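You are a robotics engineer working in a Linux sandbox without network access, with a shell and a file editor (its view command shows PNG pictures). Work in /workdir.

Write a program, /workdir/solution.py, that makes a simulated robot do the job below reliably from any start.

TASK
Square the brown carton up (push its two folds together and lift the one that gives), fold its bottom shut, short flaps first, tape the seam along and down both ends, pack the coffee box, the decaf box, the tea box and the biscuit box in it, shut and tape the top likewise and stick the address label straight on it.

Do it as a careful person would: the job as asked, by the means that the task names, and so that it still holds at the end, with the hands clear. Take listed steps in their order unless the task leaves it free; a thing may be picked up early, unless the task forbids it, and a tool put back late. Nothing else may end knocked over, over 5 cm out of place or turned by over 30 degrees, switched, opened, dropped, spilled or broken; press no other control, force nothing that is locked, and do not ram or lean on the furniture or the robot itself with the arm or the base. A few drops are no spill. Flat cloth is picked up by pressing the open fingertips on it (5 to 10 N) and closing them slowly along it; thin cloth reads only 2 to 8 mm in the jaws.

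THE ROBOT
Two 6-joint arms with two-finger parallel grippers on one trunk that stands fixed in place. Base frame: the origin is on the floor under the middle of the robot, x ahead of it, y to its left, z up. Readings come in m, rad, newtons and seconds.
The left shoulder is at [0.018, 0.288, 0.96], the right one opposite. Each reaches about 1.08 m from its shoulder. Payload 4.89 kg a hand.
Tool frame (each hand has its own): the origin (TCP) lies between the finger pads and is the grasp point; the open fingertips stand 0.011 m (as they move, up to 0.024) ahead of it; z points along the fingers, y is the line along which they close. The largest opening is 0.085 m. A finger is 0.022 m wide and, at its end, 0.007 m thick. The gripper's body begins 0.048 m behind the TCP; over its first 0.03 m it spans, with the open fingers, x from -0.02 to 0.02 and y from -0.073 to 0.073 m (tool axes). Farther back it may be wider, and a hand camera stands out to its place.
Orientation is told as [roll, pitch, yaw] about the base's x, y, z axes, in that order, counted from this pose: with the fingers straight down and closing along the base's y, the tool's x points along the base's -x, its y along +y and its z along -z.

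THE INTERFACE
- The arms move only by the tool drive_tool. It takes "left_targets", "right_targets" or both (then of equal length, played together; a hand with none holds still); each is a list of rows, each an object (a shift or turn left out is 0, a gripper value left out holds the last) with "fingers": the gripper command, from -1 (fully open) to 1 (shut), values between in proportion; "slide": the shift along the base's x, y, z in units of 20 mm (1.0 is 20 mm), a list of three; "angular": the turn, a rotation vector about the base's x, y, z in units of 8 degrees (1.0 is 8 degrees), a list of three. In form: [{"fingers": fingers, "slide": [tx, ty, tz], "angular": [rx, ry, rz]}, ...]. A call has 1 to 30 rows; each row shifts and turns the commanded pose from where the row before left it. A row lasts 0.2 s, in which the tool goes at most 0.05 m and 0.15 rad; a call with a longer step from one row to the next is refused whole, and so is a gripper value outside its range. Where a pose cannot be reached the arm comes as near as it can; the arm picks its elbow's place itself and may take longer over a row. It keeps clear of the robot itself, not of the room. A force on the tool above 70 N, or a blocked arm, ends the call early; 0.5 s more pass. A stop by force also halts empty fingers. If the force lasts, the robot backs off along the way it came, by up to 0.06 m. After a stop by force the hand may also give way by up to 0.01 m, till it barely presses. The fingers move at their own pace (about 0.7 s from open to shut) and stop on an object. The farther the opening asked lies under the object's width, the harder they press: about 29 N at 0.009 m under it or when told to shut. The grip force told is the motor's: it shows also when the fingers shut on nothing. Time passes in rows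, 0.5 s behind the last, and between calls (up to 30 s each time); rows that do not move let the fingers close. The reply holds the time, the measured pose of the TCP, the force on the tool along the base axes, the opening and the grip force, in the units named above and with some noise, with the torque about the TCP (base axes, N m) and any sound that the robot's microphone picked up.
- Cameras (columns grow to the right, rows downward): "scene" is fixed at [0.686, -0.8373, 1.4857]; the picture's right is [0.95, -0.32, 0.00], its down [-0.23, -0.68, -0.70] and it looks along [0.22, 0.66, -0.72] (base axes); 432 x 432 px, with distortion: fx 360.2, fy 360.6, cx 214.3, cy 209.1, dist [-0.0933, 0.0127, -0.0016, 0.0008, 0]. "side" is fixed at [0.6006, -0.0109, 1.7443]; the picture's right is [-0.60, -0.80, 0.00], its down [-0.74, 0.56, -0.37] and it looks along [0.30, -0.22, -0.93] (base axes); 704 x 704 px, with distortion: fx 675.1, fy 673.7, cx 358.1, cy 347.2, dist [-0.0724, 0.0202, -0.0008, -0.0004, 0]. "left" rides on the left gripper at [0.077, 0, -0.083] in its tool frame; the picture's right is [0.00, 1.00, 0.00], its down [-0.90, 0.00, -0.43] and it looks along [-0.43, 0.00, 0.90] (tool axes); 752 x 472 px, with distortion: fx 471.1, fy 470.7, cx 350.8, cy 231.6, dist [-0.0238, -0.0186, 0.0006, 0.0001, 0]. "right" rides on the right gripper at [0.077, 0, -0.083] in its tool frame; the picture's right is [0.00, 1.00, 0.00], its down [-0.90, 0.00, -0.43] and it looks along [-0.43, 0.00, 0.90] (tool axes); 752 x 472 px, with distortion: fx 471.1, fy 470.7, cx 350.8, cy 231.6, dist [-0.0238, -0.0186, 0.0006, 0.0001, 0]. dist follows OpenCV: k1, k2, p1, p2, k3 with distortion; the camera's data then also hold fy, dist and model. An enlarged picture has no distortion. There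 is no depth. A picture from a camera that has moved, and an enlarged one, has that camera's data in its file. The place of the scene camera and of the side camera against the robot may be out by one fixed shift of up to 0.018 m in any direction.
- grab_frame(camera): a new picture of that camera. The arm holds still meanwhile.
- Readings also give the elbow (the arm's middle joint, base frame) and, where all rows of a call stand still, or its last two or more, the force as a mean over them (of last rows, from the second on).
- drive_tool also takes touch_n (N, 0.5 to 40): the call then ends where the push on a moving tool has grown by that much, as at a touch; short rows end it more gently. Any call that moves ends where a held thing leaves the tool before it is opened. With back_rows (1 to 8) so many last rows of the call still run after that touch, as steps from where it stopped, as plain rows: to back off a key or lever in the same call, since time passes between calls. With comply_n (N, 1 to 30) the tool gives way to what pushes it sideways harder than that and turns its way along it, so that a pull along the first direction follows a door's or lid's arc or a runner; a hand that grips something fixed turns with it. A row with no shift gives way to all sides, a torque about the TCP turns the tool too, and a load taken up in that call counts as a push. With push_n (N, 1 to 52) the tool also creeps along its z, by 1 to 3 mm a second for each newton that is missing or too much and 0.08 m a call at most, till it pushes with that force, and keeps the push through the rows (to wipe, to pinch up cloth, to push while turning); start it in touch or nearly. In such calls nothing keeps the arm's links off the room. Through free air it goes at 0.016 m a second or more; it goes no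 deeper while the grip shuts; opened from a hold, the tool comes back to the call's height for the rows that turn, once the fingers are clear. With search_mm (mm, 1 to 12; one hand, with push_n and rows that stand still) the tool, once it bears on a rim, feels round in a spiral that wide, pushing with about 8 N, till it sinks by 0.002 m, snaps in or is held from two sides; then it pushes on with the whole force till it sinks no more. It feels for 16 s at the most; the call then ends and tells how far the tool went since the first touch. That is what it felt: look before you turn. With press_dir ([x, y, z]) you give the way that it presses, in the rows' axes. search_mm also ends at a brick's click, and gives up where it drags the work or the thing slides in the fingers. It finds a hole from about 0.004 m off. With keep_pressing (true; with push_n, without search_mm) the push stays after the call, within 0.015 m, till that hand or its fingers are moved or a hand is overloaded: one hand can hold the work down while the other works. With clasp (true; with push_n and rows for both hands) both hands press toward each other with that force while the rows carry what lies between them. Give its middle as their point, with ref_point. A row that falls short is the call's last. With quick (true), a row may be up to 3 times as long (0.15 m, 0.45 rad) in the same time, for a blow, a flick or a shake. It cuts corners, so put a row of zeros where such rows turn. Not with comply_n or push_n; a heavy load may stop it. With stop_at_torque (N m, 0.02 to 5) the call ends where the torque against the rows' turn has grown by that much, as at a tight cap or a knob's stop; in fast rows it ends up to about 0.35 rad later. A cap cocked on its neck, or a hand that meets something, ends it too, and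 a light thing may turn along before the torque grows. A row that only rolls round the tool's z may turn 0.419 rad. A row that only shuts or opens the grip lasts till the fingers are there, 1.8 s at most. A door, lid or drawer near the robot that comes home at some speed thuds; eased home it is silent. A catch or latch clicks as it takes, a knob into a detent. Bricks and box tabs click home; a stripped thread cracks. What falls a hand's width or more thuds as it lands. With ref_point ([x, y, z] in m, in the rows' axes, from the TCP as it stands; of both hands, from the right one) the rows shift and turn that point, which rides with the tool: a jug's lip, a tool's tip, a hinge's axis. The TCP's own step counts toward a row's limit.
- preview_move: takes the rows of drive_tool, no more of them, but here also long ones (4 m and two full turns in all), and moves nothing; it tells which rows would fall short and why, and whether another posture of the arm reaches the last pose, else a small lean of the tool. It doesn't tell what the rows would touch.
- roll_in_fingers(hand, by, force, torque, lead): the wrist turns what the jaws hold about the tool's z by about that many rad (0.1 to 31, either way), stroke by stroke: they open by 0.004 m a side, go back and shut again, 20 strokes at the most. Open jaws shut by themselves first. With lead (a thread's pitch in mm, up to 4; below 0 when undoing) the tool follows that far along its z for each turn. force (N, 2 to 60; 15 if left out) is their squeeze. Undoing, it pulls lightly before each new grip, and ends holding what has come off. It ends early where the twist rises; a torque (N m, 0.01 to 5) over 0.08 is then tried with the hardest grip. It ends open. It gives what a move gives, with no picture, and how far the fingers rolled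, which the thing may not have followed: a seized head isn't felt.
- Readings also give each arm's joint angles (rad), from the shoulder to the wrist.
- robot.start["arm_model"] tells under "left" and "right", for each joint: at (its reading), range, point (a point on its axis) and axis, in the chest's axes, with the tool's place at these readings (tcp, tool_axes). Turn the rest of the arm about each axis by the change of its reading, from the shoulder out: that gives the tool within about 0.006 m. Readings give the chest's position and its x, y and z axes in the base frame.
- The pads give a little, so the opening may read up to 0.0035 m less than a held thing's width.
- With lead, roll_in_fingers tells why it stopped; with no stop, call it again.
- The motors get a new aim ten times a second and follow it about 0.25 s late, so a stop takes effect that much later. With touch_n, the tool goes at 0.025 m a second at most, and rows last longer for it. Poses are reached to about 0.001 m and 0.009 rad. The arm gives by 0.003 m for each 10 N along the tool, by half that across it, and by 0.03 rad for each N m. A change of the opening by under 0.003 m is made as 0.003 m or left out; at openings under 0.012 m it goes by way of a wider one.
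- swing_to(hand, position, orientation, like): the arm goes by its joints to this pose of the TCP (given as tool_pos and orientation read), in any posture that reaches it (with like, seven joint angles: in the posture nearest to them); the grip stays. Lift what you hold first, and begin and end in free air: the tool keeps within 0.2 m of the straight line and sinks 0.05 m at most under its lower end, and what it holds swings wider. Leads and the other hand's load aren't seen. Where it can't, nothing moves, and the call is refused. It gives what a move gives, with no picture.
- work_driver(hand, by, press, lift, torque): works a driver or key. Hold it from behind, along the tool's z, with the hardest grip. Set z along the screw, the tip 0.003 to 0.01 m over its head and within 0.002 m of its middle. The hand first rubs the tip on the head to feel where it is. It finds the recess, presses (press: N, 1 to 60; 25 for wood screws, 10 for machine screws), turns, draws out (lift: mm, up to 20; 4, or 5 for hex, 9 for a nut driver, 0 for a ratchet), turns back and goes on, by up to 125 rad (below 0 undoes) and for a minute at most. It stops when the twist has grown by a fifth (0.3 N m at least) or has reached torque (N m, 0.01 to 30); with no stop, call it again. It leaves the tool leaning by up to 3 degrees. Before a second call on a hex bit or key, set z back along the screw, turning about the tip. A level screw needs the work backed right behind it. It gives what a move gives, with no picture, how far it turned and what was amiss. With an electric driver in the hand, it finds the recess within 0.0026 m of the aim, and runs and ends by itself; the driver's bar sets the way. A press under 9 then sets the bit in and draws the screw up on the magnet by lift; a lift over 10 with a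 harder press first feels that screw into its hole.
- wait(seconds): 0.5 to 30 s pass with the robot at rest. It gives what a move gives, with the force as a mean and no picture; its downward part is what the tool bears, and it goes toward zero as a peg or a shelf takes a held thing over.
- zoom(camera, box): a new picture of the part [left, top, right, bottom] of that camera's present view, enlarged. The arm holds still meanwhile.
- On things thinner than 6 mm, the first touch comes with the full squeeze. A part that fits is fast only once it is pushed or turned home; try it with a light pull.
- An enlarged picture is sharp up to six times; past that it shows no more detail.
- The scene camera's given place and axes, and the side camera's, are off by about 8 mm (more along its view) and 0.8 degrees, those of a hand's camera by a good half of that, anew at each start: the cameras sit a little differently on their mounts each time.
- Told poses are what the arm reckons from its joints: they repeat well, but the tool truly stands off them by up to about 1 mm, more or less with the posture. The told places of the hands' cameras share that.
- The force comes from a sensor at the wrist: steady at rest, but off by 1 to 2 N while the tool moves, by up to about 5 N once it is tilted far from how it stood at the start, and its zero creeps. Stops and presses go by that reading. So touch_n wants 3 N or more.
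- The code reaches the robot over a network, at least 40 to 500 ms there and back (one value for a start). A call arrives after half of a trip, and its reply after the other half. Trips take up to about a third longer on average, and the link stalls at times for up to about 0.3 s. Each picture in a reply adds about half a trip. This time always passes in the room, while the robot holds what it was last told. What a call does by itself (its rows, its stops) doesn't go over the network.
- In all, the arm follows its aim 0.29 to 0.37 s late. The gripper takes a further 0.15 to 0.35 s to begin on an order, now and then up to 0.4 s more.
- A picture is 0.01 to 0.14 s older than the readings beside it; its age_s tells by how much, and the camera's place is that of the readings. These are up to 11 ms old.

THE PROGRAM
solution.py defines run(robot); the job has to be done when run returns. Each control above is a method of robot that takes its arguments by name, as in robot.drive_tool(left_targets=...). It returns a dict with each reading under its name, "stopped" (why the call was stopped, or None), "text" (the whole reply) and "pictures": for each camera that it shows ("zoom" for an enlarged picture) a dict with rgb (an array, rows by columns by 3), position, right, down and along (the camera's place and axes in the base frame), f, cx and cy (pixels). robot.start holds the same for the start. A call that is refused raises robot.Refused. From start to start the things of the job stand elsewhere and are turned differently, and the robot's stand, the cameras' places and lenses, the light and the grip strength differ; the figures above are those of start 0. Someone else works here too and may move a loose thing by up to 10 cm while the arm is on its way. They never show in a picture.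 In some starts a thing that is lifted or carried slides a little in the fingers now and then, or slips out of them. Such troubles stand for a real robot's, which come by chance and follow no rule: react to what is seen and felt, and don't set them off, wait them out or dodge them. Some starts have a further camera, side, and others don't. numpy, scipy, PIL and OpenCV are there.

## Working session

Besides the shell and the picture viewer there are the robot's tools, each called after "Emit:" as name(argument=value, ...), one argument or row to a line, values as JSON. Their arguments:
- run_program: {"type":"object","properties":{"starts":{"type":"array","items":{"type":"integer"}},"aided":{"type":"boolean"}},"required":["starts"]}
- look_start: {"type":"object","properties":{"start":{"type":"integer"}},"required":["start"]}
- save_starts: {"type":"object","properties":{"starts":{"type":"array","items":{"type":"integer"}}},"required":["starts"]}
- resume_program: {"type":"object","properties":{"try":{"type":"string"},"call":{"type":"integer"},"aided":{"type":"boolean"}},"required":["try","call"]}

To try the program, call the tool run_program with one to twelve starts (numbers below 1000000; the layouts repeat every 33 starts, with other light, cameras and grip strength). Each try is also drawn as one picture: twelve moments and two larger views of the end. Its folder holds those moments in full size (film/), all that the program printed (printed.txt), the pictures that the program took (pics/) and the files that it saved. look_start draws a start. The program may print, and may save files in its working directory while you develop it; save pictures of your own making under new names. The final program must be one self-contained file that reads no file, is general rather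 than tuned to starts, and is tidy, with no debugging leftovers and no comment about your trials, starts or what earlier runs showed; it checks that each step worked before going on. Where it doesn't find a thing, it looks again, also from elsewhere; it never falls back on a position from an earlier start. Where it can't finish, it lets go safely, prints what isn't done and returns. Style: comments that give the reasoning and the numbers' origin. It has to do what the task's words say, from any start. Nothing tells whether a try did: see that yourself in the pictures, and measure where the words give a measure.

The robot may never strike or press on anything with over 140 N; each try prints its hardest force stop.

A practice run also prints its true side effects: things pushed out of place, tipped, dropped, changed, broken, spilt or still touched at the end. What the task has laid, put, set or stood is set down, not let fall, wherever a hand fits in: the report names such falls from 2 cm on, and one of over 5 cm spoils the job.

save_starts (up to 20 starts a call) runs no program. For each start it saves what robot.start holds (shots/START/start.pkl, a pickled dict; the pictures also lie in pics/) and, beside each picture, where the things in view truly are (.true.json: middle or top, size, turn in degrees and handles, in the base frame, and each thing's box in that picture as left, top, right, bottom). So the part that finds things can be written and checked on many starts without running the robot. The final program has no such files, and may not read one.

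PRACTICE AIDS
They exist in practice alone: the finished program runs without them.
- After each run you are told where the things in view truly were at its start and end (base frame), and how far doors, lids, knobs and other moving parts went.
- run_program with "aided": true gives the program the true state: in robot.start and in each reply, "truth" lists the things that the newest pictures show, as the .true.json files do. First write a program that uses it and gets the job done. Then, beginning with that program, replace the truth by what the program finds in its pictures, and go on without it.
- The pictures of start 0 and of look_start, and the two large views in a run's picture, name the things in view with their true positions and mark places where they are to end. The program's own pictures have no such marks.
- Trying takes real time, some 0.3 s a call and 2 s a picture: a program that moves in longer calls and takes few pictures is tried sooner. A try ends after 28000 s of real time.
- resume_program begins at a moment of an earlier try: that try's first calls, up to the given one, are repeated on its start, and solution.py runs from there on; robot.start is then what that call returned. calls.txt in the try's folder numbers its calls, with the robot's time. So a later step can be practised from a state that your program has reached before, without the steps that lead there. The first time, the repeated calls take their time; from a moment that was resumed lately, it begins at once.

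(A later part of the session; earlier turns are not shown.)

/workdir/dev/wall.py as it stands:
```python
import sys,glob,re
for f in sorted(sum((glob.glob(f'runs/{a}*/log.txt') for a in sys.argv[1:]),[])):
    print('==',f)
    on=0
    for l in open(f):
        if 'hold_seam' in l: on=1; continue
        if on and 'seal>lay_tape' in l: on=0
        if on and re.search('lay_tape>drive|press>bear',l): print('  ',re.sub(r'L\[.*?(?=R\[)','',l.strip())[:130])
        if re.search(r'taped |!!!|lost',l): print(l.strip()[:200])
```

Emit:
run_program(
  starts=[404,214,42,131,99,56],
  aided=true,
)

```text
start 404: the program ran to its end; ended at 1052 s after 371 calls; force stops 0; side effects: none; picture: runs/067_start404/film.png
truly, at the start (base frame, m): brown carton middle [0.756, -0.195, 0.742], turned -94.0 degrees; coffee box middle [0.895, 0.176, 0.761], turned -3.0 degrees; brown carton inside top [0.712, -0.192, 0.818], turned -94.0 degrees; decaf box middle [0.759, 0.237, 0.761], turned -168.0 degrees; tea box middle [0.777, -0.013, 0.76], turned 119.0 degrees; biscuit box middle [0.665, 0.154, 0.759], turned -88.0 degrees; address label middle [0.921, -0.01, 0.815], turned -105.0 degrees; brown carton back bottom flap middle [0.658, -0.339, 0.751], turned to 0.0 degrees (shut 90.0, open 0.0); brown carton back wall middle [0.747, -0.344, 0.751], turned to 178.0 degrees (shut 90.0, open 0.0); brown carton front bottom flap middle [0.668, -0.189, 0.742], turned to 0.0 degrees (shut 90.0, open 0.0); brown carton left bottom flap middle [0.674, -0.154, 0.748], turned to 0.0 degrees (shut 90.0, open 0.0); brown carton back top flap middle [0.835, -0.35, 0.751], turned to 0.0 degrees (shut 90.0, open 0.0); brown carton left wall middle [0.759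, -0.16, 0.748], turned to 2.0 degrees (shut 90.0, open 0.0); brown carton front top flap middle [0.845, -0.2, 0.742], turned to 0.0 degrees (shut 90.0, open 0.0); brown carton left top flap middle [0.843, -0.165, 0.748], turned to 0.0 degrees (shut 90.0, open 0.0); red tape gun middle [0.779, -0.645, 0.769], turned 24.0 degrees
truly, at the end (base frame, m): brown carton middle [0.749, -0.148, 0.793], turned -70.0 degrees; coffee box middle [0.658, -0.128, 0.768], turned 110.0 degrees; brown carton inside top [0.677, -0.174, 0.748], turned -70.0 degrees; decaf box middle [0.691, -0.222, 0.768], turned 111.0 degrees; tea box middle [0.66, -0.131, 0.809], turned -70.0 degrees; biscuit box middle [0.691, -0.221, 0.808], turned 110.0 degrees; address label middle [0.645, -0.19, 0.845], turned -157.0 degrees; brown carton back top flap middle [0.641, -0.189, 0.843], turned to 90.1 degrees (shut 90.0, open 0.0); brown carton right top flap middle [0.701, -0.245, 0.839], turned to 89.8 degrees (shut 90.0, open 0.0); brown carton back wall middle [0.605, -0.202, 0.792], turned to 91.0 degrees (shut 90.0, open 0.0)
truly, parts that move: brown carton back bottom flap turns from 90 (shut) to 0 (open) degrees: 0 at the start, -0.4 to 90.3 on the way, 89.9 at the end; brown carton back wall turns from 90 (shut) to 0 (open) degrees: 178 at the start, 82.8 to 178 on the way, 91 at the end; brown carton front bottom flap turns from 90 (shut) to 0 (open) degrees: 0 at the start, 0 to 90.3 on the way, 89.9 at the end; brown carton left bottom flap turns from 90 (shut) to 0 (open) degrees: 0 at the start, 0 to 126.6 on the way, 89.7 at the end; brown carton back top flap turns from 90 (shut) to 0 (open) degrees: 0 at the start, 0 to 90.3 on the way, 90.1 at the end; brown carton left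 wall turns from 90 (shut) to 0 (open) degrees: 2 at the start, 2 to 97.2 on the way, 89 at the end; brown carton front top flap turns from 90 (shut) to 0 (open) degrees: 0 at the start, 0 to 90.3 on the way, 90.1 at the end; brown carton left top flap turns from 90 (shut) to 0 (open) degrees: 0 at the start, 0 to 90 on the way, 89.8 at the end
All steps are done.

start 214: the program ran to its end; ended at 1153 s after 418 calls; force stops 0; side effects: none; picture: runs/067_start214/film.png
truly, at the start (base frame, m): brown carton middle [0.746, -0.196, 0.742], turned -99.0 degrees; coffee box middle [0.632, 0.109, 0.761], turned -110.0 degrees; brown carton inside top [0.702, -0.188, 0.818], turned -99.0 degrees; decaf box middle [0.643, 0.306, 0.761], turned -108.0 degrees; tea box middle [0.75, 0.053, 0.76], turned 34.0 degrees; biscuit box middle [0.781, 0.265, 0.759], turned -97.0 degrees; address label middle [0.895, 0.098, 0.815], turned -117.0 degrees; brown carton back bottom flap middle [0.634, -0.329, 0.751], turned to 0.0 degrees (shut 90.0, open 0.0); brown carton front bottom flap middle [0.659, -0.181, 0.742], turned to 0.0 degrees (shut 90.0, open 0.0); brown carton left bottom flap middle [0.668, -0.147, 0.748], turned to 0.0 degrees (shut 90.0, open 0.0); brown carton back wall middle [0.722, -0.344, 0.751], turned to 178.0 degrees (shut 90.0, open 0.0); brown carton left wall middle [0.752, -0.161, 0.748], turned to 2.0 degrees (shut 90.0, open 0.0); brown carton back top flap middle [0.81, -0.358, 0.751], turned to 0.0 degrees (shut 90.0, open 0.0); brown carton front top flap middle [0.834, -0.21, 0.742], turned to 0.0 degrees (shut 90.0, open 0.0); brown carton left top flap middle [0.836, -0.175, 0.748], turned to 0.0 degrees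 (shut 90.0, open 0.0); label feeder middle [0.897, 0.096, 0.777], turned -117.0 degrees
truly, at the end (base frame, m): brown carton middle [0.704, -0.172, 0.793], turned -72.0 degrees; coffee box middle [0.613, -0.153, 0.768], turned -71.0 degrees; decaf box middle [0.645, -0.247, 0.768], turned 108.0 degrees; tea box middle [0.615, -0.153, 0.809], turned 108.0 degrees; biscuit box middle [0.646, -0.247, 0.808], turned 109.0 degrees; address label middle [0.597, -0.212, 0.845], turned -163.0 degrees; brown carton right top flap middle [0.654, -0.267, 0.839], turned to 89.7 degrees (shut 90.0, open 0.0); brown carton back top flap middle [0.595, -0.21, 0.843], turned to 89.9 degrees (shut 90.0, open 0.0); brown carton back wall middle [0.559, -0.222, 0.792], turned to 91.0 degrees (shut 90.0, open 0.0); brown carton right wall middle [0.666, -0.303, 0.792], turned to 89.0 degrees (shut 90.0, open 0.0); brown carton front top flap middle [0.668, -0.184, 0.843], turned to 89.9 degrees (shut 90.0, open 0.0); brown carton left top flap middle [0.609, -0.127, 0.839], turned to 89.7 degrees (shut 90.0, open 0.0)
truly, parts that move: brown carton back bottom flap turns from 90 (shut) to 0 (open) degrees: 0 at the start, -0.5 to 90.3 on the way, 89.9 at the end; brown carton front bottom flap turns from 90 (shut) to 0 (open) degrees: 0 at the start, 0 to 90.3 on the way, 89.9 at the end; brown carton left bottom flap turns from 90 (shut) to 0 (open) degrees: 0 at the start, 0 to 125.4 on the way, 89.7 at the end; brown carton back wall turns from 90 (shut) to 0 (open) degrees: 178 at the start, 82.4 to 178 on the way, 91 at the end; brown carton left wall turns from 90 (shut) to 0 (open) degrees: 2 at the start, 2 to 97.6 on the way, 89 at the end; brown carton back top flap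 turns from 90 (shut) to 0 (open) degrees: 0 at the start, 0 to 90.3 on the way, 89.9 at the end; brown carton front top flap turns from 90 (shut) to 0 (open) degrees: 0 at the start, -0.2 to 90.3 on the way, 89.9 at the end; brown carton left top flap turns from 90 (shut) to 0 (open) degrees: 0 at the start, 0 to 90 on the way, 89.7 at the end
All steps are done.

start 42: the program ran to its end; ended at 1213 s after 376 calls; force stops 0; side effects: none; picture: runs/067_start42/film.png
truly, at the start (base frame, m): brown carton middle [0.777, -0.192, 0.742], turned -75.0 degrees; coffee box middle [0.679, 0.074, 0.761], turned -37.0 degrees; brown carton inside top [0.734, -0.204, 0.818], turned -75.0 degrees; decaf box middle [0.708, 0.208, 0.761], turned 103.0 degrees; tea box middle [0.813, 0.031, 0.76], turned -77.0 degrees; biscuit box middle [0.856, 0.123, 0.759], turned 164.0 degrees; address label middle [0.991, 0.025, 0.815], turned -108.0 degrees; brown carton front bottom flap middle [0.691, -0.216, 0.742], turned to 0.0 degrees (shut 90.0, open 0.0); brown carton left bottom flap middle [0.685, -0.181, 0.748], turned to 0.0 degrees (shut 90.0, open 0.0); brown carton back bottom flap middle [0.731, -0.36, 0.751], turned to 0.0 degrees (shut 90.0, open 0.0); brown carton left wall middle [0.767, -0.158, 0.748], turned to 2.0 degrees (shut 90.0, open 0.0); brown carton back wall middle [0.816, -0.336, 0.751], turned to 178.0 degrees (shut 90.0, open 0.0); brown carton left top flap middle [0.849, -0.135, 0.748], turned to 0.0 degrees (shut 90.0, open 0.0); brown carton front top flap middle [0.862, -0.168, 0.742], turned to 0.0 degrees (shut 90.0, open 0.0); brown carton back top flap middle [0.902, -0.313, 0.751], turned to 0.0 degrees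 (shut 90.0, open 0.0); red tape gun middle [0.852, -0.522, 0.769], turned 3.0 degrees
truly, at the end (base frame, m): brown carton middle [0.754, -0.13, 0.793], turned -72.0 degrees; coffee box middle [0.665, -0.111, 0.768], turned 108.0 degrees; brown carton inside top [0.681, -0.154, 0.748], turned -72.0 degrees; decaf box middle [0.697, -0.205, 0.768], turned -72.0 degrees; tea box middle [0.666, -0.111, 0.809], turned 109.0 degrees; biscuit box middle [0.697, -0.203, 0.808], turned 109.0 degrees; address label middle [0.645, -0.169, 0.845], turned -162.0 degrees; brown carton right top flap middle [0.704, -0.225, 0.839], turned to 89.8 degrees (shut 90.0, open 0.0); brown carton back top flap middle [0.645, -0.168, 0.843], turned to 90.1 degrees (shut 90.0, open 0.0)
truly, parts that move: brown carton front bottom flap turns from 90 (shut) to 0 (open) degrees: 0 at the start, -0.1 to 90.3 on the way, 89.9 at the end; brown carton left bottom flap turns from 90 (shut) to 0 (open) degrees: 0 at the start, 0 to 128.5 on the way, 89.7 at the end; brown carton back bottom flap turns from 90 (shut) to 0 (open) degrees: 0 at the start, -0.5 to 90.3 on the way, 89.9 at the end; brown carton left wall turns from 90 (shut) to 0 (open) degrees: 2 at the start, 2 to 97.4 on the way, 89 at the end; brown carton back wall turns from 90 (shut) to 0 (open) degrees: 178 at the start, 82.6 to 178 on the way, 91 at the end; brown carton left top flap turns from 90 (shut) to 0 (open) degrees: 0 at the start, 0 to 90 on the way, 89.8 at the end; brown carton front top flap turns from 90 (shut) to 0 (open) degrees: 0 at the start, -0.1 to 90.3 on the way, 90.1 at the end; brown carton back top flap turns from 90 (shut) to 0 (open) degrees: 0 at the start, 0 to 90.3 on the way, 90.1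 at the end
Could not pack the boxes: the left hand has lost what it carried.
All steps are done.

start 131: the program ran to its end; ended at 1089 s after 383 calls; force stops 0; side effects: none; picture: runs/067_start131/film.png
truly, at the start (base frame, m): brown carton middle [0.724, -0.235, 0.742], turned -79.0 degrees; coffee box middle [0.917, 0.077, 0.761], turned -87.0 degrees; brown carton inside top [0.68, -0.243, 0.818], turned -79.0 degrees; decaf box middle [0.731, 0.104, 0.761], turned 114.0 degrees; tea box middle [0.904, -0.082, 0.76], turned 56.0 degrees; biscuit box middle [0.732, -0.044, 0.759], turned 60.0 degrees; address label middle [1.036, -0.046, 0.815], turned -111.0 degrees; brown carton back bottom flap middle [0.666, -0.399, 0.751], turned to 0.0 degrees (shut 90.0, open 0.0); brown carton right bottom flap middle [0.676, -0.433, 0.744], turned to -0.0 degrees (shut 90.0, open 0.0); brown carton back wall middle [0.753, -0.382, 0.751], turned to 178.0 degrees (shut 90.0, open 0.0); brown carton front bottom flap middle [0.636, -0.252, 0.742], turned to 0.0 degrees (shut 90.0, open 0.0); brown carton right wall middle [0.76, -0.416, 0.744], turned to 2.0 degrees (shut 90.0, open 0.0); brown carton left bottom flap middle [0.633, -0.217, 0.748], turned to 0.0 degrees (shut 90.0, open 0.0); brown carton left wall middle [0.717, -0.2, 0.748], turned to 2.0 degrees (shut 90.0, open 0.0); brown carton back top flap middle [0.84, -0.364, 0.751], turned to 0.0 degrees (shut 90.0, open 0.0); brown carton right top flap middle [0.843, -0.399, 0.744], turned to -0.0 degrees (shut 90.0, open 0.0)
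truly, at the end (base frame, m): brown carton middle [0.8, -0.099, 0.793], turned -72.0 degrees; coffee box middle [0.707, -0.076, 0.768], turned 109.0 degrees; brown carton inside top [0.727, -0.123, 0.748], turned -72.0 degrees; decaf box middle [0.742, -0.175, 0.768], turned 108.0 degrees; tea box middle [0.71, -0.078, 0.809], turned 109.0 degrees; biscuit box middle [0.741, -0.173, 0.808], turned -72.0 degrees; address label middle [0.693, -0.14, 0.845], turned -160.0 degrees
truly, parts that move: brown carton back bottom flap turns from 90 (shut) to 0 (open) degrees: 0 at the start, -0.5 to 90.3 on the way, 90 at the end; brown carton right bottom flap turns from 90 (shut) to 0 (open) degrees: -0 at the start, -0 to 131.7 on the way, 89.7 at the end; brown carton back wall turns from 90 (shut) to 0 (open) degrees: 178 at the start, 66.7 to 178 on the way, 91 at the end; brown carton front bottom flap turns from 90 (shut) to 0 (open) degrees: 0 at the start, -0.7 to 90.3 on the way, 90 at the end; brown carton right wall turns from 90 (shut) to 0 (open) degrees: 2 at the start, 2 to 113.3 on the way, 89 at the end; brown carton left bottom flap turns from 90 (shut) to 0 (open) degrees: 0 at the start, 0 to 122.5 on the way, 89.7 at the end; brown carton left wall turns from 90 (shut) to 0 (open) degrees: 2 at the start, 2 to 113.3 on the way, 89 at the end; brown carton back top flap turns from 90 (shut) to 0 (open) degrees: 0 at the start, 0 to 90.3 on the way, 90.1 at the end
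All steps are done.

start 99: the program ran to its end; ended at 1241 s after 422 calls; force stops 0; side effects: none; picture: runs/067_start99/film.png
truly, at the start (base frame, m): brown carton middle [0.836, -0.292, 0.742], turned -63.0 degrees; coffee box middle [0.737, -0.089, 0.761], turned 99.0 degrees; brown carton inside top [0.796, -0.312, 0.818], turned -63.0 degrees; decaf box middle [0.922, 0.162, 0.761], turned 30.0 degrees; tea box middle [0.834, -0.089, 0.76], turned -24.0 degrees; biscuit box middle [0.715, 0.05, 0.759], turned 2.0 degrees; address label middle [1.008, -0.134, 0.815], turned -95.0 degrees; brown carton left bottom flap middle [0.744, -0.299, 0.748], turned to 0.0 degrees (shut 90.0, open 0.0); brown carton front bottom flap middle [0.756, -0.332, 0.742], turned to 0.0 degrees (shut 90.0, open 0.0); brown carton left wall middle [0.82, -0.261, 0.748], turned to 2.0 degrees (shut 90.0, open 0.0); brown carton back bottom flap middle [0.824, -0.466, 0.751], turned to 0.0 degrees (shut 90.0, open 0.0); brown carton right bottom flap middle [0.843, -0.496, 0.744], turned to -0.0 degrees (shut 90.0, open 0.0); brown carton back wall middle [0.903, -0.426, 0.751], turned to 178.0 degrees (shut 90.0, open 0.0)
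truly, at the end (base frame, m): brown carton middle [0.797, -0.217, 0.793], turned -70.0 degrees; coffee box middle [0.704, -0.195, 0.768], turned -70.0 degrees; brown carton inside top [0.724, -0.243, 0.748], turned -70.0 degrees; decaf box middle [0.74, -0.291, 0.768], turned -70.0 degrees; tea box middle [0.704, -0.195, 0.809], turned 110.0 degrees; biscuit box middle [0.74, -0.29, 0.808], turned -70.0 degrees; address label middle [0.69, -0.259, 0.845], turned -160.0 degrees; brown carton back top flap middle [0.689, -0.258, 0.843], turned to 90.1 degrees (shut 90.0, open 0.0); brown carton right top flap middle [0.749, -0.314, 0.839], turned to 89.8 degrees (shut 90.0, open 0.0); brown carton back wall middle [0.653, -0.271, 0.792], turned to 91.0 degrees (shut 90.0, open 0.0)
truly, parts that move: brown carton left bottom flap turns from 90 (shut) to 0 (open) degrees: 0 at the start, 0 to 123.5 on the way, 89.7 at the end; brown carton front bottom flap turns from 90 (shut) to 0 (open) degrees: 0 at the start, -1 to 90.3 on the way, 89.9 at the end; brown carton left wall turns from 90 (shut) to 0 (open) degrees: 2 at the start, 2 to 112.7 on the way, 89 at the end; brown carton back bottom flap turns from 90 (shut) to 0 (open) degrees: 0 at the start, -0.4 to 90.3 on the way, 89.9 at the end; brown carton right bottom flap turns from 90 (shut) to 0 (open) degrees: -0 at the start, -0 to 130.7 on the way, 89.7 at the end; brown carton back wall turns from 90 (shut) to 0 (open) degrees: 178 at the start, 67.3 to 178 on the way, 91 at the end; brown carton left top flap turns from 90 (shut) to 0 (open) degrees: 0 at the start, 0 to 90 on the way, 89.8 at the end; brown carton front top flap turns from 90 (shut) to 0 (open) degrees: 0 at the start, -0.1 to 90.3 on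 the way, 90.1 at the end
Could not square the carton: the left hand has lost what it carried.
All steps are done.

start 56: the program ran to its end; ended at 886 s after 302 calls; force stops 0; side effects: none; picture: runs/067_start56/film.png
truly, at the start (base frame, m): brown carton middle [0.77, -0.205, 0.742], turned -90.0 degrees; coffee box middle [0.665, -0.005, 0.761], turned -86.0 degrees; brown carton inside top [0.725, -0.205, 0.818], turned -90.0 degrees; decaf box middle [0.692, 0.114, 0.761], turned 28.0 degrees; tea box middle [0.784, -0.03, 0.76], turned -175.0 degrees; biscuit box middle [0.82, 0.146, 0.759], turned 52.0 degrees; address label middle [0.933, 0.02, 0.815], turned -90.0 degrees; brown carton back bottom flap middle [0.681, -0.355, 0.751], turned to 0.0 degrees (shut 90.0, open 0.0); brown carton front bottom flap middle [0.681, -0.205, 0.742], turned to 0.0 degrees (shut 90.0, open 0.0); brown carton right bottom flap middle [0.685, -0.39, 0.744], turned to -0.0 degrees (shut 90.0, open 0.0); brown carton left bottom flap middle [0.685, -0.17, 0.748], turned to 0.0 degrees (shut 90.0, open 0.0); brown carton back wall middle [0.77, -0.355, 0.751], turned to 178.0 degrees (shut 90.0, open 0.0); brown carton right wall middle [0.77, -0.39, 0.744], turned to 2.0 degrees (shut 90.0, open 0.0); brown carton left wall middle [0.77, -0.17, 0.748], turned to 2.0 degrees (shut 90.0, open 0.0); brown carton back top flap middle [0.859, -0.355, 0.751], turned to 0.0 degrees (shut 90.0, open 0.0); brown carton front top flap middle [0.859, -0.205, 0.742], turned to 0.0 degrees (shut 90.0, open 0.0)
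truly, at the end (base frame, m): brown carton middle [0.742, -0.153, 0.792], turned -71.0 degrees; coffee box middle [0.653, -0.128, 0.768], turned 109.0 degrees; brown carton inside top [0.669, -0.178, 0.748], turned -71.0 degrees; decaf box middle [0.686, -0.224, 0.768], turned -71.0 degrees; tea box middle [0.907, -0.749, 0.76], turned -90.0 degrees; biscuit box middle [0.82, 0.146, 0.759], turned 52.0 degrees; address label middle [0.933, 0.02, 0.815], turned -90.0 degrees; brown carton back top flap middle [0.598, -0.205, 0.881], turned to 1.3 degrees (shut 90.0, open 0.0); brown carton right top flap middle [0.706, -0.285, 0.877], turned to 0.0 degrees (shut 90.0, open 0.0); brown carton back wall middle [0.597, -0.205, 0.792], turned to 90.8 degrees (shut 90.0, open 0.0); brown carton right wall middle [0.706, -0.285, 0.792], turned to 89.2 degrees (shut 90.0, open 0.0)
truly, parts that move: brown carton back bottom flap turns from 90 (shut) to 0 (open) degrees: 0 at the start, -0.5 to 90.3 on the way, 90.2 at the end; brown carton front bottom flap turns from 90 (shut) to 0 (open) degrees: 0 at the start, -0.1 to 90.3 on the way, 90.2 at the end; brown carton right bottom flap turns from 90 (shut) to 0 (open) degrees: -0 at the start, -0 to 124.1 on the way, 89.9 at the end; brown carton left bottom flap turns from 90 (shut) to 0 (open) degrees: 0 at the start, 0 to 129.7 on the way, 89.9 at the end; brown carton back wall turns from 90 (shut) to 0 (open) degrees: 178 at the start, 83.2 to 178 on the way, 90.8 at the end; brown carton right wall turns from 90 (shut) to 0 (open) degrees: 2 at the start, 2 to 96.8 on the way, 89.2 at the end; brown carton left wall turns from 90 (shut) to 0 (open) degrees: 2 at the start, 2 to 96.8 on the way, 89.2 at the end;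 brown carton back top flap turns from 90 (shut) to 0 (open) degrees: 0 at the start, 0 to 4.5 on the way, 1.3 at the end
Could not pack the boxes: no free way for the left hand to [ 0.69 -0.43  1.11].
Could not pack the boxes: no free way for the left hand to [ 0.71 -0.44  1.11].
Could not pack the boxes: no free way for the left hand to [ 0.71 -0.44  1.11].
Could not pack the boxes: no free way for the left hand to [ 0.71 -0.44  1.11].
Could not pack the boxes: no free way for the left hand to [ 0.71 -0.44  1.11].
Could not pack the boxes: no free way for the left hand to [ 0.71 -0.44  1.11].
Could not pack the boxes: no free way for the left hand to [ 0.71 -0.44  1.11].
Not done: pack the boxes; shut and tape the top; stick the label on.
```

```bash
cd /workdir && python3 dev/wall.py 067 | grep -E "==|taped|!!!|heard" | cut -c1-110 | grep -v "no free" | awk '/heard/{printf "%s%s ", $1, ($NF=="rip"&&$(NF-1)=="rip,")?"rr":"r"; next}{print ""; print substr($0,1,95)}' | grep -v '^$'
```

```text
== runs/067_start131/log.txt
[136]r [137]rr [139]r 
taped True [0.2  0.2  0.2  0.2  0.2  0.2  0.21 0.21 0.2  0.2  0.2  0.19 0.19 0.19]
[315]r [316]r [318]r [319]r 
taped True [0.21 0.21 0.2  0.2  0.21 0.21 0.21 0.21 0.21 0.2  0.2  0.19 0.19 0.18]
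!!! All steps are done.
== runs/067_start214/log.txt
[113]r [114]rr [116]r 
taped True [0.24 0.25 0.25 0.25 0.26 0.26 0.26 0.26 0.26 0.26 0.26 0.17 0.17 0.18]
[282]r [286]r [287]r 
taped False [ 0.25  0.25  0.25  0.26  0.25  0.25  0.26  0.25  0.25  0.25  0.25 -0.    0.    0. 
[343]r [345]r [347]r 
taped True [0.25 0.25 0.25 0.26 0.26 0.26 0.25 0.26 0.25 0.25 0.25 0.18 0.17 0.17]
!!! All steps are done.
== runs/067_start404/log.txt
[126]r [127]rr [129]r 
taped True [0.23 0.23 0.22 0.22 0.22 0.23 0.22 0.22 0.22 0.22 0.22 0.19 0.19 0.19]
[299]r [300]r [301]r [304]r 
taped True [0.23 0.24 0.24 0.24 0.24 0.24 0.24 0.23 0.23 0.23 0.23 0.19 0.18 0.18]
!!! All steps are done.
== runs/067_start42/log.txt
[121]r [122]rr [124]r 
taped True [0.25 0.25 0.25 0.26 0.26 0.26 0.26 0.26 0.26 0.26 0.26 0.18 0.19 0.18]
!!! Could not pack the boxes: the left hand has lost what it carried. pack:1360>put_in:1340>tra
[309]r [311]r [313]r [314]r 
taped True [0.25 0.25 0.25 0.25 0.26 0.25 0.25 0.25 0.25 0.25 0.25 0.18 0.17 0.17]
!!! All steps are done.
== runs/067_start56/log.txt
[134]r [136]r [138]r 
taped True [0.25 0.25 0.25 0.25 0.25 0.26 0.26 0.25 0.25 0.25 0.25 0.18 0.18 0.19]
!!! Not done: pack the boxes; shut and tape the top; stick the label on.
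== runs/067_start99/log.txt
!!! Could not square the carton: the left hand has lost what it carried. square:1479>bring_flat
[174]r [175]rr [178]r 
taped True [0.21 0.22 0.22 0.23 0.23 0.23 0.23 0.23 0.23 0.23 0.23 0.22 0.21 0.21]
[339]r [341]r [344]r 
taped True [0.23 0.23 0.23 0.24 0.24 0.24 0.24 0.24 0.23 0.23 0.23 0.21 0.2  0.19]
!!! All steps are done.
```

```bash
cd /workdir && grep -n -E "===|!!!|find |take_box|park|set_down" runs/067_start56/log.txt | cut -c1-210 | head -70; sed -n 78,135p src/d_job.py; sed -n 205,463p src/d_job.py
```

```text
1:=== step 0 find the things at call 0 cpu 1 real 0
20:   find gun (0.708 -0.638 10.6) ? 0.96 
21:   find carton (0.770 -0.281 0.5) err 0,-1,0.5 0.97 
22:   find label (0.934 0.020 -0.1) err 1,0,-0.1 0.83 
23:   find coffee (0.665 -0.004 -85.6) err 0,1,0.4 0.92 
24:   find decaf (0.692 0.115 27.5) err 0,1,-0.5 0.85 
25:   find tea (0.786 -0.029 4.1) err 2,1,-0.9 0.81 
26:   find biscuit (0.821 0.147 51.8) err 1,1,-0.2 0.8 
30:=== step 1 square the carton at call 19 cpu 14 real 73
31:[20] t71 take_box>travel:1007 L[664 8 929]e[0 -0 -1]F[1 0 -0]w85.3
32:[21] PIC left move_box>take_box:1201
33:   find coffee (0.665 -0.004 -86.4) err 0,1,-0.4 0.86 [90 56 42]
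34:   find coffee (0.666 0.001 -77.0) err 1,6,9.0 0.4 [90 42 56]
35:   find coffee (0.663 0.012 -83.5) err -2,17,2.5 0.39 [56 42 90]
36:[22] t75 take_box>travel:1007 L[665 8 824]e[1 0 -0]F[0 0 0]w76.4
37:[23] t78 move_box>take_box:1209 L[665 8 780]e[0 0 0]F[0 1 -0]w76.4
39:[25] t82 move_box>take_box:1219 L[664 8 839]e[-0 0 -1]F[1 0 -1]w55.1T[-3 10 -1]
40:[26] t87 park_box>travel:1007 L[658 217 830]e[0 1 0]F[0 0 -1]w55.1T[-5 11 0]
41:[27] t91 set_down>feel:341 L[658 216 779]e[0 0 16]F[0 1 1]w55.1T[-20 10 0] >> TOUCH
42:[28] t93 set_down>grip:336 L[658 216 779]e[0 0 0]F[1 1 0]w72.1
43:[29] t95 move_box>park_box:1281 L[658 216 845]e[-1 0 0]F[0 1 -0]w72.1
45:[31] t105 take_box>travel:1007 R[774 -30 928]e[0 -0 0]F[0 -0 0]w85.3
46:[32] PIC right move_box>take_box:1201
47:   find tea (0.785 -0.029 4.6) err 1,1,-0.4 0.82 [75 52 40]
48:   find tea (0.784 -0.034 5.0) err 0,-4,0.0 0.54 [75 40 52]
49:   find tea (0.774 -0.029 4.0) err -10,1,-1.0 0.37 [52 40 75]
50:[33] t110 take_box>travel:1007 R[773 -30 824]e[0 -0 1]F[0 -0 0]w72.4
51:[34] t113 move_box>take_box:1209 R[773 -30 778]e[0 -0 0]F[0 -0 0]w72.4
53:[36] t116 move_box>take_box:1219 R[772 -30 838]e[-0 -0 -0]F[0 0 -1]w51.3T[1 3 -2]
54:[37] t124 park_box>travel:1007 R[912 -630 930]e[0 -1 0]F[0 1 -0]w51.3T[-7 12 -3]
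55:[38] t127 park_box>travel:1007 R[880 -756 829]e[-0 0 1]F[0 0 -0]w51.3T[3 6 1]
56:[39] t131 set_down>feel:341 R[880 -756 779]e[0 0 16]F[0 0 1]w51.3T[-2 2 -1] >> stopped in row 16 (right hand): the force on the tool change
57:[40] t133 set_down>grip:336 R[880 -756 778]e[0 0 -0]F[0 0 0]w67.5
58:[41] t135 move_box>park_box:1281 R[880 -756 844]e[-0 0 1]F[0 0 -1]w67.5
107:=== step 2 shut and tape the bottom at call 85 cpu 26 real 272
144:   find gun (0.707 -0.638 10.1) err -1,-0,0.1 0.96 [126 22 43]
187:[160] t479 set_down>feel:341 R[755 -629 773]e[1 -0 16]F[-0 1 -2]w21.9T[-12 2 3] >> TOUCH
188:[161] t481 set_down>grip:336 R[754 -629 773]e[-1 1 0]F[0 0 0]w49.7
196:=== step 3 lay it on its side at call 166 cpu 31 real 603
213:=== step 4 stand it upright at call 180 cpu 31 real 650
230:=== step 5 pack the boxes at call 194 cpu 32 real 693
236:[199] t577 take_box>travel:1007 L[658 217 931]e[0 1 2]F[0 1 -1]w84.8
237:[200] PIC left pack>take_box:1201
238:   find coffee (0.670 0.217 -0.2) err -1,1,-0.2 0.89 [90 56 42]
239:   find coffee (0.667 0.217 -9.0) err -4,1,-9.0 0.42 [90 42 56]
240:   find coffee (0.654 0.216 -0.2) err -17,0,-0.2 0.39 [56 42 90]
241:[201] t582 take_box>travel:1007 L[659 218 826]e[0 1 2]F[0 1 0]w75.9
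242:[202] t585 pack>take_box:1209 L[659 218 781]e[0 1 2]F[1 2 1]w75.9
244:[204] t588 pack>take_box:1219 L[658 218 841]e[0 1 2]F[0 1 -2]w55.1T[-14 5 -1]
250:[210] t612 set_down>feel:341 L[658 -141 789]e[0 1 18]F[0 2 1]w55.1T[-24 3 0] >> TOUCH
251:[211] t614 set_down>grip:336 L[658 -141 789]e[0 0 0]F[0 1 0]w67.5
254:   find coffee (0.653 -0.128 -71.0) err -0,0,0.0 0.77 [90 56 49]
255:   find coffee (0.651 -0.134 -58.0) err -2,-6,13.0 0.42 [90 42 63]
256:   find coffee (0.658 -0.144 -72.0) err 5,-16,-1.0 0.37 [56 42 97]
259:[216] t635 take_box>travel:1007 R[681 110 929]e[-1 0 -0]F[1 0 0]w84.8
260:[217] PIC right pack>take_box:1201
261:   find decaf (0.692 0.115 27.8) err 0,1,-0.2 0.85 [90 56 42]
262:   find decaf (0.686 0.118 27.6) err -6,4,-0.4 0.53 [90 42 56]
263:   find decaf (0.677 0.109 27.6) err -15,-5,-0.4 0.42 [56 42 90]
264:[218] t639 take_box>travel:1007 R[682 110 824]e[0 0 -0]F[-0 0 0]w75.9
265:[219] t642 pack>take_box:1209 R[682 110 780]e[0 0 0]F[0 0 1]w75.9
267:[221] t645 pack>take_box:1219 R[681 109 840]e[-1 -0 -0]F[0 -0 -1]w55.1T[3 9 -1]
271:[225] t663 set_down>feel:341 R[682 -213 787]e[-0 0 16]F[0 0 1]w55.1T[6 8 2] >> stopped in row 10 (right hand): the force on the tool change
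272:[226] t664 set_down>grip:336 R[682 -213 787]e[-0 0 0]F[0 0 0]w68.0
275:   find decaf (0.687 -0.226 -70.9) err 1,-2,0.1 0.62 [90 56 49]
276:   find decaf (0.691 -0.222 -72.0) err 5,2,-1.0 0.52 [90 42 63]
277:   find decaf (0.685 -0.216 -71.4) err -1,8,-0.4 0.24 [56 42 97]
278:[229] t674 take_box>travel:1007 R[880 -733 928]e[-0 -1 -0]F[0 0 0]w84.8
279:[230] PIC right pack>take_box:1201
280:   find tea (0.880 -0.745 -89.9) err 0,-1,0.1 0.81 [75 52 40]
        self.strips = Counter()  # of tape laid, by the way the carton stood

    # ------------------------------------------------------------ getting about

    def obstacles(self, *but):
        """Blocks for everything to keep clear of, but for some things given by name. The bench comes first."""
        if self.bench is None:  # before the survey: keep well above any bench in reach
            return [Block(Place((0.4, 0, 0), 0), (0, -1, 0), (1, 1, 0.9))]
        blocks = {"bench": [self.bench], "carton": self.shape.blocks(self.carton),
                  "feeder": [centred_block(self.label, LABEL_LONG, FEEDER_WIDE + 0.012, LABEL_HEIGHT + 0.004)],
                  "gun": gun_blocks(self.gun) if self.gun else [],
                  # The sheet of instructions leans back behind the things of the job; a wall is just past the bench's right end.
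                  "sheet": [Block(self.bench.place, (x, -1.5, 0), (1, self.label.origin[1] + 0.05, z)) for x, z in ((0.4, 0.12), (0.46, 0.42))],
                  "wall": [Block(self.bench.place, (-1, -1.5, -1), (1, self.bench.low[1] - 0.025, 1))]}
        blocks.update({name: [box.block()] for name, box in self.boxes.items()})
        return [block for name, group in blocks.items() if name not in but for block in group]

    def travel(self, hand, pose, room=0.02, **how):
        """Go through free air. The other hand, if idle, gives way where it leaves too little room."""
        arms, other = self.arms, OTHER[hand]
        path = arms.route(hand, pose, self.obstacles())
        if (path is None or arms.apart(hand, pose) < room) and other not in arms.pressing:
            self.rest(other)
            path = arms.route(hand, pose, self.obstacles())
        if path is None:
            raise Trouble(f"no free way for the {hand} hand to {np.round(pose.p, 2)}")
        arms.follow({hand: path}, **how)

    def rest(self, hand):
        path = self.arms.route(hand, Pose(vec(0.48, 0.42 * SIDE[hand], 1.15), DOWN), self.obstacles())
        if path:
            self.arms.follow({hand: path})

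    def above(self, hand, pose, height):
        """The pose lifted, and tilted toward the shoulder if the arm needs that up there."""
        tip = pose.p + pose.R[:, 2] * tip_length(pose.w) + Z * height
        return tip_at(tip, leaning_to_reach(hand, [tip], pose.R, pose.w), pose.w)

    def snap(self, hand):
        other = OTHER[hand]
        return self.eyes.picture(hand, self.arms.pose(hand), arm_balls(other, self.arms.aim[other]))

    def look(self, hand, eye, target, spin=0.0):
        """A picture of a target from a point, or from as near to it as the arm reaches."""
        back = unit((SHOULDER[hand] - eye) * (1, 1, 0))
        for drawn in np.arange(0, 0.4, 0.03):
            pose = camera_pose(eye + back * drawn, target, spin)
            if in_reach(hand, pose, 0.02):
                break
        self.travel(hand, pose, room=0.05)
        return self.snap(hand)

    # ------------------------------------------------------------ finding things

    def overview(self, shift=0.0):
        """Three pictures from high up, which together show the bench from end to end."""
        return [self.look(hand, vec(0.56 + shift, y + SIDE[hand] * shift, 1.3 - shift), vec(0.8 + shift, at + SIDE[hand] * shift, BENCH_GUESS))
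                for hand, y, at in ((LEFT, 0.15, 0.15), (RIGHT, -0.42, -0.42), (RIGHT, -0.42, -0.72))]
                self.topple_gun(lie)
        raise Trouble("the tape gun is not to be seen")

    def find_box(self, name, pictures, grounds):
        """The box or None, given pairs of a block over which it may lie and the height of its underside there.

        On its side a box shows nearly the same outline as lying flat, so that has to fit clearly better.
        """
        length, width, height = flat = BOXES[name]
        label = self.label.points(box_parts((LABEL_LONG + 0.01, LABEL_WIDE + 0.01, 0), LABEL_HEIGHT)[0])
        pictures, fits = [picture.without([label]) for picture in pictures], []  # its white would pass for a box's
        for (area, base), size in itertools.product(grounds, (flat, (length, height, width), (width, height, length))):
            place, agreement = self.eyes.find(name, pictures, area, box_parts(size, base))
            fits.append((agreement - 0.06 * (size != flat), Box(Place(place.at(z=base), place.yaw), size)))
        agreement, box = max(fits, key=lambda fit: fit[0])
        return box if agreement > SEEN else None

    def search_box(self, name, point):
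        """Look for a box that may have tumbled, and may lie on card or on another box."""
        is_open = self.shape.kind == "upright"

        def views():
            for near in [point] + [self.carton.origin] * is_open:
                below = Place((*near[:2], self.eyes.height), 0)
                yield ([self.look(hand, below.at(-0.04, SIDE[hand] * 0.06, 0.42), below.at(0.03)) for hand in HANDS],
                       centred_block(below, 0.36, 0.4, 0))
            for shift in OVERVIEWS:
                yield self.overview(shift), self.bench

        for pictures, area in views():
            grounds = [(area, 0)] + [(area, 0.01)] * (self.shape.kind == "flat")
            grounds += [(box.block(), box.size[2]) for other, box in self.boxes.items() if other != name]
            grounds += [(self.inside(), 2 * CARD + base) for base in (0, BOXES["coffee"][2])] * is_open
            box = self.find_box(name, pictures, grounds)
            if box:
                return box
        raise Trouble(f"the {name} box is not to be seen")

    def see_carton(self, *shapes):
        """Measure the carton from both sides. Tells whether it is of the kind of the first shape."""
        pictures, shapes = [], shapes or self.shape.foldings()
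        for back, out, up in ((0.15, 0.22, 0.4), (0.22, 0.08, 0.46)):
            base = Place(self.carton.origin + Z * shapes[0].middle * 0.8, 0)
            for hand in HANDS:  # aimed a little high, since the fingers hide the picture's far part
                pictures.append(self.look(hand, base.at(-back, SIDE[hand] * out, up), base.at(0, 0, 0.07),
                                          -SIDE[hand] * math.degrees(math.atan2(out, back))))
            found = self.eyes.carton(pictures, self.bench.place.origin, self.carton, shapes)
            if found:
                self.carton, self.shape = found
                return self.shape.kind == shapes[0].kind
        raise Trouble("the carton does not look as it should")

    # ------------------------------------------------------------ boxes

    def inside(self):
        return centred_block(self.carton, 2 * HALF_WIDE, 2 * HALF_LONG, 0)

    def in_carton(self, box):
        return self.shape.kind == "upright" and bool(np.all(np.abs(self.carton.local(box.place.origin)[:2]) < (HALF_WIDE, HALF_LONG)))

    def box_grasps(self, name, upright=False, box=None, spare=0.0):
        """For each hand that can take a box across its width, its best pose in the box's axes; the better hand first.

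        The hand stands 12 mm off the middle toward its camera, which is what lets it set the box
        near the carton's end, and takes only the top 22 mm, which keeps its knuckles high.
        """
        place, (_, width, height) = box = box or self.boxes[name]
        around, scored = self.obstacles(name), []
        # Other boxes give way a little and open flaps more; each time that the hand has met something, it asks for more room.
        tight = spare + 0.004 * min(self.bumps[name], 2) - (0.012 if self.in_carton(box) else 0.002)
        leans = [(0, 0)] if upright else itertools.product((0, 12, -12, 24, -24, 36, -36), (0, 6, -6, 12, -12))
        for (pitch, tilt), spin, hand, wider in itertools.product(leans, (0, 180), HANDS, (0.02, 0.012)):
            axes = rot(Z, spin) @ rot(X, tilt) @ rot(Y, pitch) @ DOWN
            grasp = tip_at(rot(Z, spin) @ vec(-0.012, 0, height - 0.022), axes, width)._replace(w=width + wider)
            pose = place.pose(grasp)
            if in_reach(hand, pose, 0.012 + spare) and in_reach(hand, moved(pose, Z * 0.06), 0.006 + spare):
                balls = arm_balls(hand, pose)
                room = min(block.gap(balls) for block in around)
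                if room > tight:
                    scored.append((min(room, 0.006) * 1000 + wider * 100 - abs(pitch) / 8 - abs(tilt) / 2
                                   - abs(posture(hand, pose).q[5]) / 3, hand, grasp))
        grasps = {}
        for _, hand, grasp in sorted(scored, key=lambda entry: -entry[0]):
            grasps.setdefault(hand, grasp)
        return grasps

    def take_box(self, name, hand, upright=False):
        """Look at a box from close by and lift it. Tells whether it is in the hand."""
        arms, before = self.arms, self.boxes[name]
        length, width, height = before.size
        lift = 0.2 if self.in_carton(before) else 0.06
        pose = before.place.pose(self.box_grasps(name, upright)[hand])
        self.travel(hand, self.above(hand, pose._replace(w=OPEN), lift + 0.09), room=0.2)
        box = self.find_box(name, [self.snap(hand)], [(centred_block(before.place, 0.25, 0.25, 0), before.place.origin[2] - self.eyes.height)])
        if box:
            self.boxes[name] = box
            grasp = self.box_grasps(name, upright).get(hand)
            if grasp is None or box.size != before.size or not box.place.near(before.place, 0.025, 20, 180):
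                return False
            pose = box.place.pose(grasp)
            self.travel(hand, self.above(hand, pose, lift - 0.015), room=0.08)
            blocked = arms.follow({hand: [moved(pose, Z * 0.045), pose]}, step=0.005, touch=8)
            core = corners((-1, 0, 1), (-1, 1), (0, 1)) * (length / 2 - 0.012, width / 2 - 0.012, height - 0.024) + Z * 0.012
            # 4 mm under its width holds the box with little more than the least force of the jaws.
            taken = not blocked and arms.take(hand, width, width - 0.004, np.c_[(core - grasp.p) @ grasp.R, np.full(len(core), 0.014)])
            self.bumps[name] = self.bumps[name] + 1 if blocked else 0
            if taken:
                self.carried = Carried(name, hand, grasp._replace(w=width - 0.004), self.boxes.pop(name))
                pose = pose._replace(w=width - 0.004)
            else:
                arms.grip(hand, pose.w)
            arms.follow({hand: [moved(arms.aim[hand], Z * 0.03), self.above(hand, pose, lift)]}, step=0.015)
            if taken:
                return True
        self.boxes[name] = self.search_box(name, before.place.origin)
        return False

    def set_down(self, pose, opening, force=3.5, lowest=0.05):
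        """Lower what is carried until it stands, at a pose of the hand or at most so much lower, and open."""
        arms, hand = self.arms, self.carried.hand
        stands = arms.feel(hand, pose, -Z, force=force) is not None or arms.shift(hand, -Z * 0.04, step=0.004, touch=force)
        if not stands or arms.aim[hand].p[2] < pose.p[2] - lowest:
            raise Trouble(f"the {self.carried.name} does not come to stand where it should")
        arms.load[hand] = self.carried = None
        arms.grip(hand, opening)

    def free_places(self, length, width, near, keep_clear=(), but=None):
        """Places on the bench where there is room for a rectangle, the nearest first."""
        around = self.obstacles(but)[1:] + [centred_block(self.carton, 0.15, 0.22, 0.1), *keep_clear,
                                            Block(self.gun_home or self.gun, (-0.08, -0.08, 0), (0.24, 0.14, 0.1))]  # where the gun swings
        xs, ys = np.arange(0.06, 0.34, 0.015), np.arange(self.bench.low[1] + 0.06, self.bench.high[1] - 0.055, 0.015)
        points = sorted((self.bench.place.at(x, y) for x in xs for y in ys), key=lambda p: np.linalg.norm(p - near))
        for point, yaw in itertools.product(points, (0, 90, 180, 270)):
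            outline = centred_block(Place(point, yaw), length, width, 0).foot()
            if all(block.gap(outline) > 0 for block in around):
                yield Place(point, yaw)

    def parking(self, carried, keep_clear):
        """The nearest place for a box where it can be taken upright again, and the hand's pose there; or None.

        A box that has tumbled is set on its edge, tipped past its balance, so that it ends flat.
        """
        name, hand, grasp, box = carried
        length, width, height = box.size
        if box.tumbled:
            tip = rot(X, 50)
            grasp, width = Pose(tip @ (grasp.p + Y * width / 2) + Y * height / 2, tip @ grasp.R, grasp.w), height
        around = self.obstacles(name)
        for place in self.free_places(length + 0.016, width + 0.05, box.place.origin, keep_clear, but=name):
            pose = place.pose(grasp)
            if (in_reach(hand, moved(pose, Z * 0.06), 0.025) and is_free(hand, pose._replace(w=box.size[1] + 0.02), around)
                    and self.box_grasps(name, True, Box(place, BOXES[name]), spare=0.01)):
                return place, pose
        return None

    def move_box(self, name, keep_clear):
        """Put a box out of the way, flat on the bench and where it can be taken upright."""
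        grasps = self.box_grasps(name)
        if not grasps:
            return self.drag_box(name)
        hand = next((hand for hand, grasp in grasps.items()
                     if self.parking(Carried(name, hand, grasp, self.boxes[name]), keep_clear)), None)
        if hand is None:
            raise Trouble(f"no room for the {name} box")
        if self.take_box(name, hand):
            self.park_box(keep_clear)

    def park_box(self, keep_clear):
        name, hand, grasp, box = self.carried
        place, pose = self.parking(self.carried, keep_clear) or (box.place, box.place.pose(grasp))
        self.travel(hand, moved(pose, Z * 0.05), room=0.08, step=0.03)
        self.set_down(pose, box.size[1] + 0.016)
        self.boxes[name] = Box(place, BOXES[name])
        self.arms.shift(hand, Z * 0.02 - pose.R[:, 2] * 0.045, step=0.015)
        if box.tumbled:
            self.boxes[name] = self.search_box(name, place.origin)

    def drag_box(self, name):
        """Draw a box that lies too far off nearer, with a fingertip on its top."""
        place, size = box = self.boxes[name]
        hand = min(HANDS, key=lambda h: np.linalg.norm(place.origin - SHOULDER[h]))
        outline, around = box.block().foot(), self.obstacles(name)[1:]
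        back = unit((SHOULDER[hand] - place.origin) * (1, 1, 0))
        way = max((rot(Z, angle) @ back * 0.07 for angle in (0, 20, -20, 40, -40, 60, -60)),
                  key=lambda by: min(0.01, *(block.gap(outline + (*(by * share), 0))
                                             for block in around for share in (0.5, 1))))
        top = place.at(z=size[2]) - back * 0.008
        pose = tip_at(top, leaning_to_reach(hand, [top + Z * 0.04], DOWN, 0.0), 0.0)
        self.travel(hand, moved(pose, Z * 0.04), room=0.15)
        if self.arms.feel(hand, moved(pose, Z * 0.005), -Z) is not None:
            self.arms.shift(hand, -Z * 0.003, step=0.003)
            self.arms.shift(hand, way, step=0.008)
        self.arms.shift(hand, Z * 0.04)
        self.boxes[name], self.bumps[name] = self.search_box(name, place.origin + way), 0

    def clear(self, zones):
        """Move the boxes out of some blocks of the bench, and lay those flat that have tumbled."""
        for _ in range(14):
            gaps = {name: min(zone.gap(box.block().foot()) for zone in zones) for name, box in self.boxes.items()}
            amiss = [name for name, box in self.boxes.items()
                     if gaps[name] <= 0 or box.tumbled or box.place.origin[2] > self.eyes.height + 0.003]
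            if not amiss:
                return
            self.move_box(min(amiss, key=lambda name: (not self.box_grasps(name), gaps[name])), zones)
        raise Trouble("the boxes stay in the way")

    def work_zone(self):
        """Room for the flat carton at the work spot and for the fingers at its folds; later, for it to stand."""
        if self.shape.kind == "upright":
            return centred_block(self.carton, 0.17, 0.24, 0.1)
        return Block(self.spot, (-0.14, -0.31, 0), (0.14, 0.19, 0.1))

    def seat(self):
        """The end of the carton where the next box goes, and the height of its underside."""
        return (1, -1)[len(self.packed) % 2], 2 * CARD + (BOXES["coffee"][2] if len(self.packed) >= 2 else 0)

    def lies_well(self, box):
        """Whether a box in the carton lies low enough, and leaves room for those still to come."""
        side, floor = self.seat()
        x, y, z = self.carton.local(box.place.points(box_parts(box.size)[0])).T
        aside = (side * y).min() > -0.003
        if len(self.packed) >= 2:
            return z.max() < HALF_SHUT + SHORT_HINGE and (len(self.packed) == 3 or aside)
        return not box.tumbled and z.min() < floor + 0.01 and aside and abs(x.mean()) < 0.02

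    def put_in(self):
        """Set the carried box on its seat, and see how it has come to lie."""
        name, hand, grasp, _ = self.carried
        arms, (side, floor) = self.arms, self.seat()
        # The camera goes toward the carton's middle; the boxes' ends stay 10 mm apart.
        place = Place(self.carton.at(0, side * 0.05, floor), self.carton.yaw - side * 90 * np.sign(grasp.R[0, 0]))
        pose, rim = place.pose(grasp), HALF_SHUT + HALF_TUBE - floor
        self.travel(hand, self.above(hand, pose, rim + 0.025), room=0.15, step=0.03)
        if arms.follow({hand: [self.above(hand, pose, rim - 0.07), moved(pose, Z * 0.03)]}, step=0.005, touch=8):
            raise Trouble(f"the {name} box does not go in")
        self.set_down(pose, BOXES[name][1] + 0.012, lowest=floor - CARD)  # any lower, it would stand on the bench
        self.boxes[name], pose = Box(place, BOXES[name]), pose._replace(w=arms.aim[hand].w)
        arms.follow({hand: [self.above(hand, pose, rim - 0.07), self.above(hand, pose, rim + 0.01)]}, step=0.02)
        self.boxes[name] = self.find_box(name, [self.snap(hand)], [(self.inside(), floor)]) or self.boxes[name]

    def pack(self):
        """Two stacks of two on the carton's middle line: only there do the knuckles fit in."""
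        self.settle()
        for name in list(BOXES)[len(self.packed):]:
            for _ in range(10):
                if self.in_carton(self.boxes[name]) and (self.lies_well(self.boxes[name]) or not self.box_grasps(name)):
                    break
                self.clear([centred_block(self.carton, 0.15, 0.22, 0.1)])
                grasps = self.box_grasps(name, upright=True)
                if not grasps:
                    self.move_box(name, [self.work_zone()])
                elif self.take_box(name, next(iter(grasps)), upright=True):
                    self.put_in()
            else:
                raise Trouble(f"the {name} box could not be packed")
            del self.boxes[name]
            self.packed.append(name)

    # ------------------------------------------------------------ squaring
```

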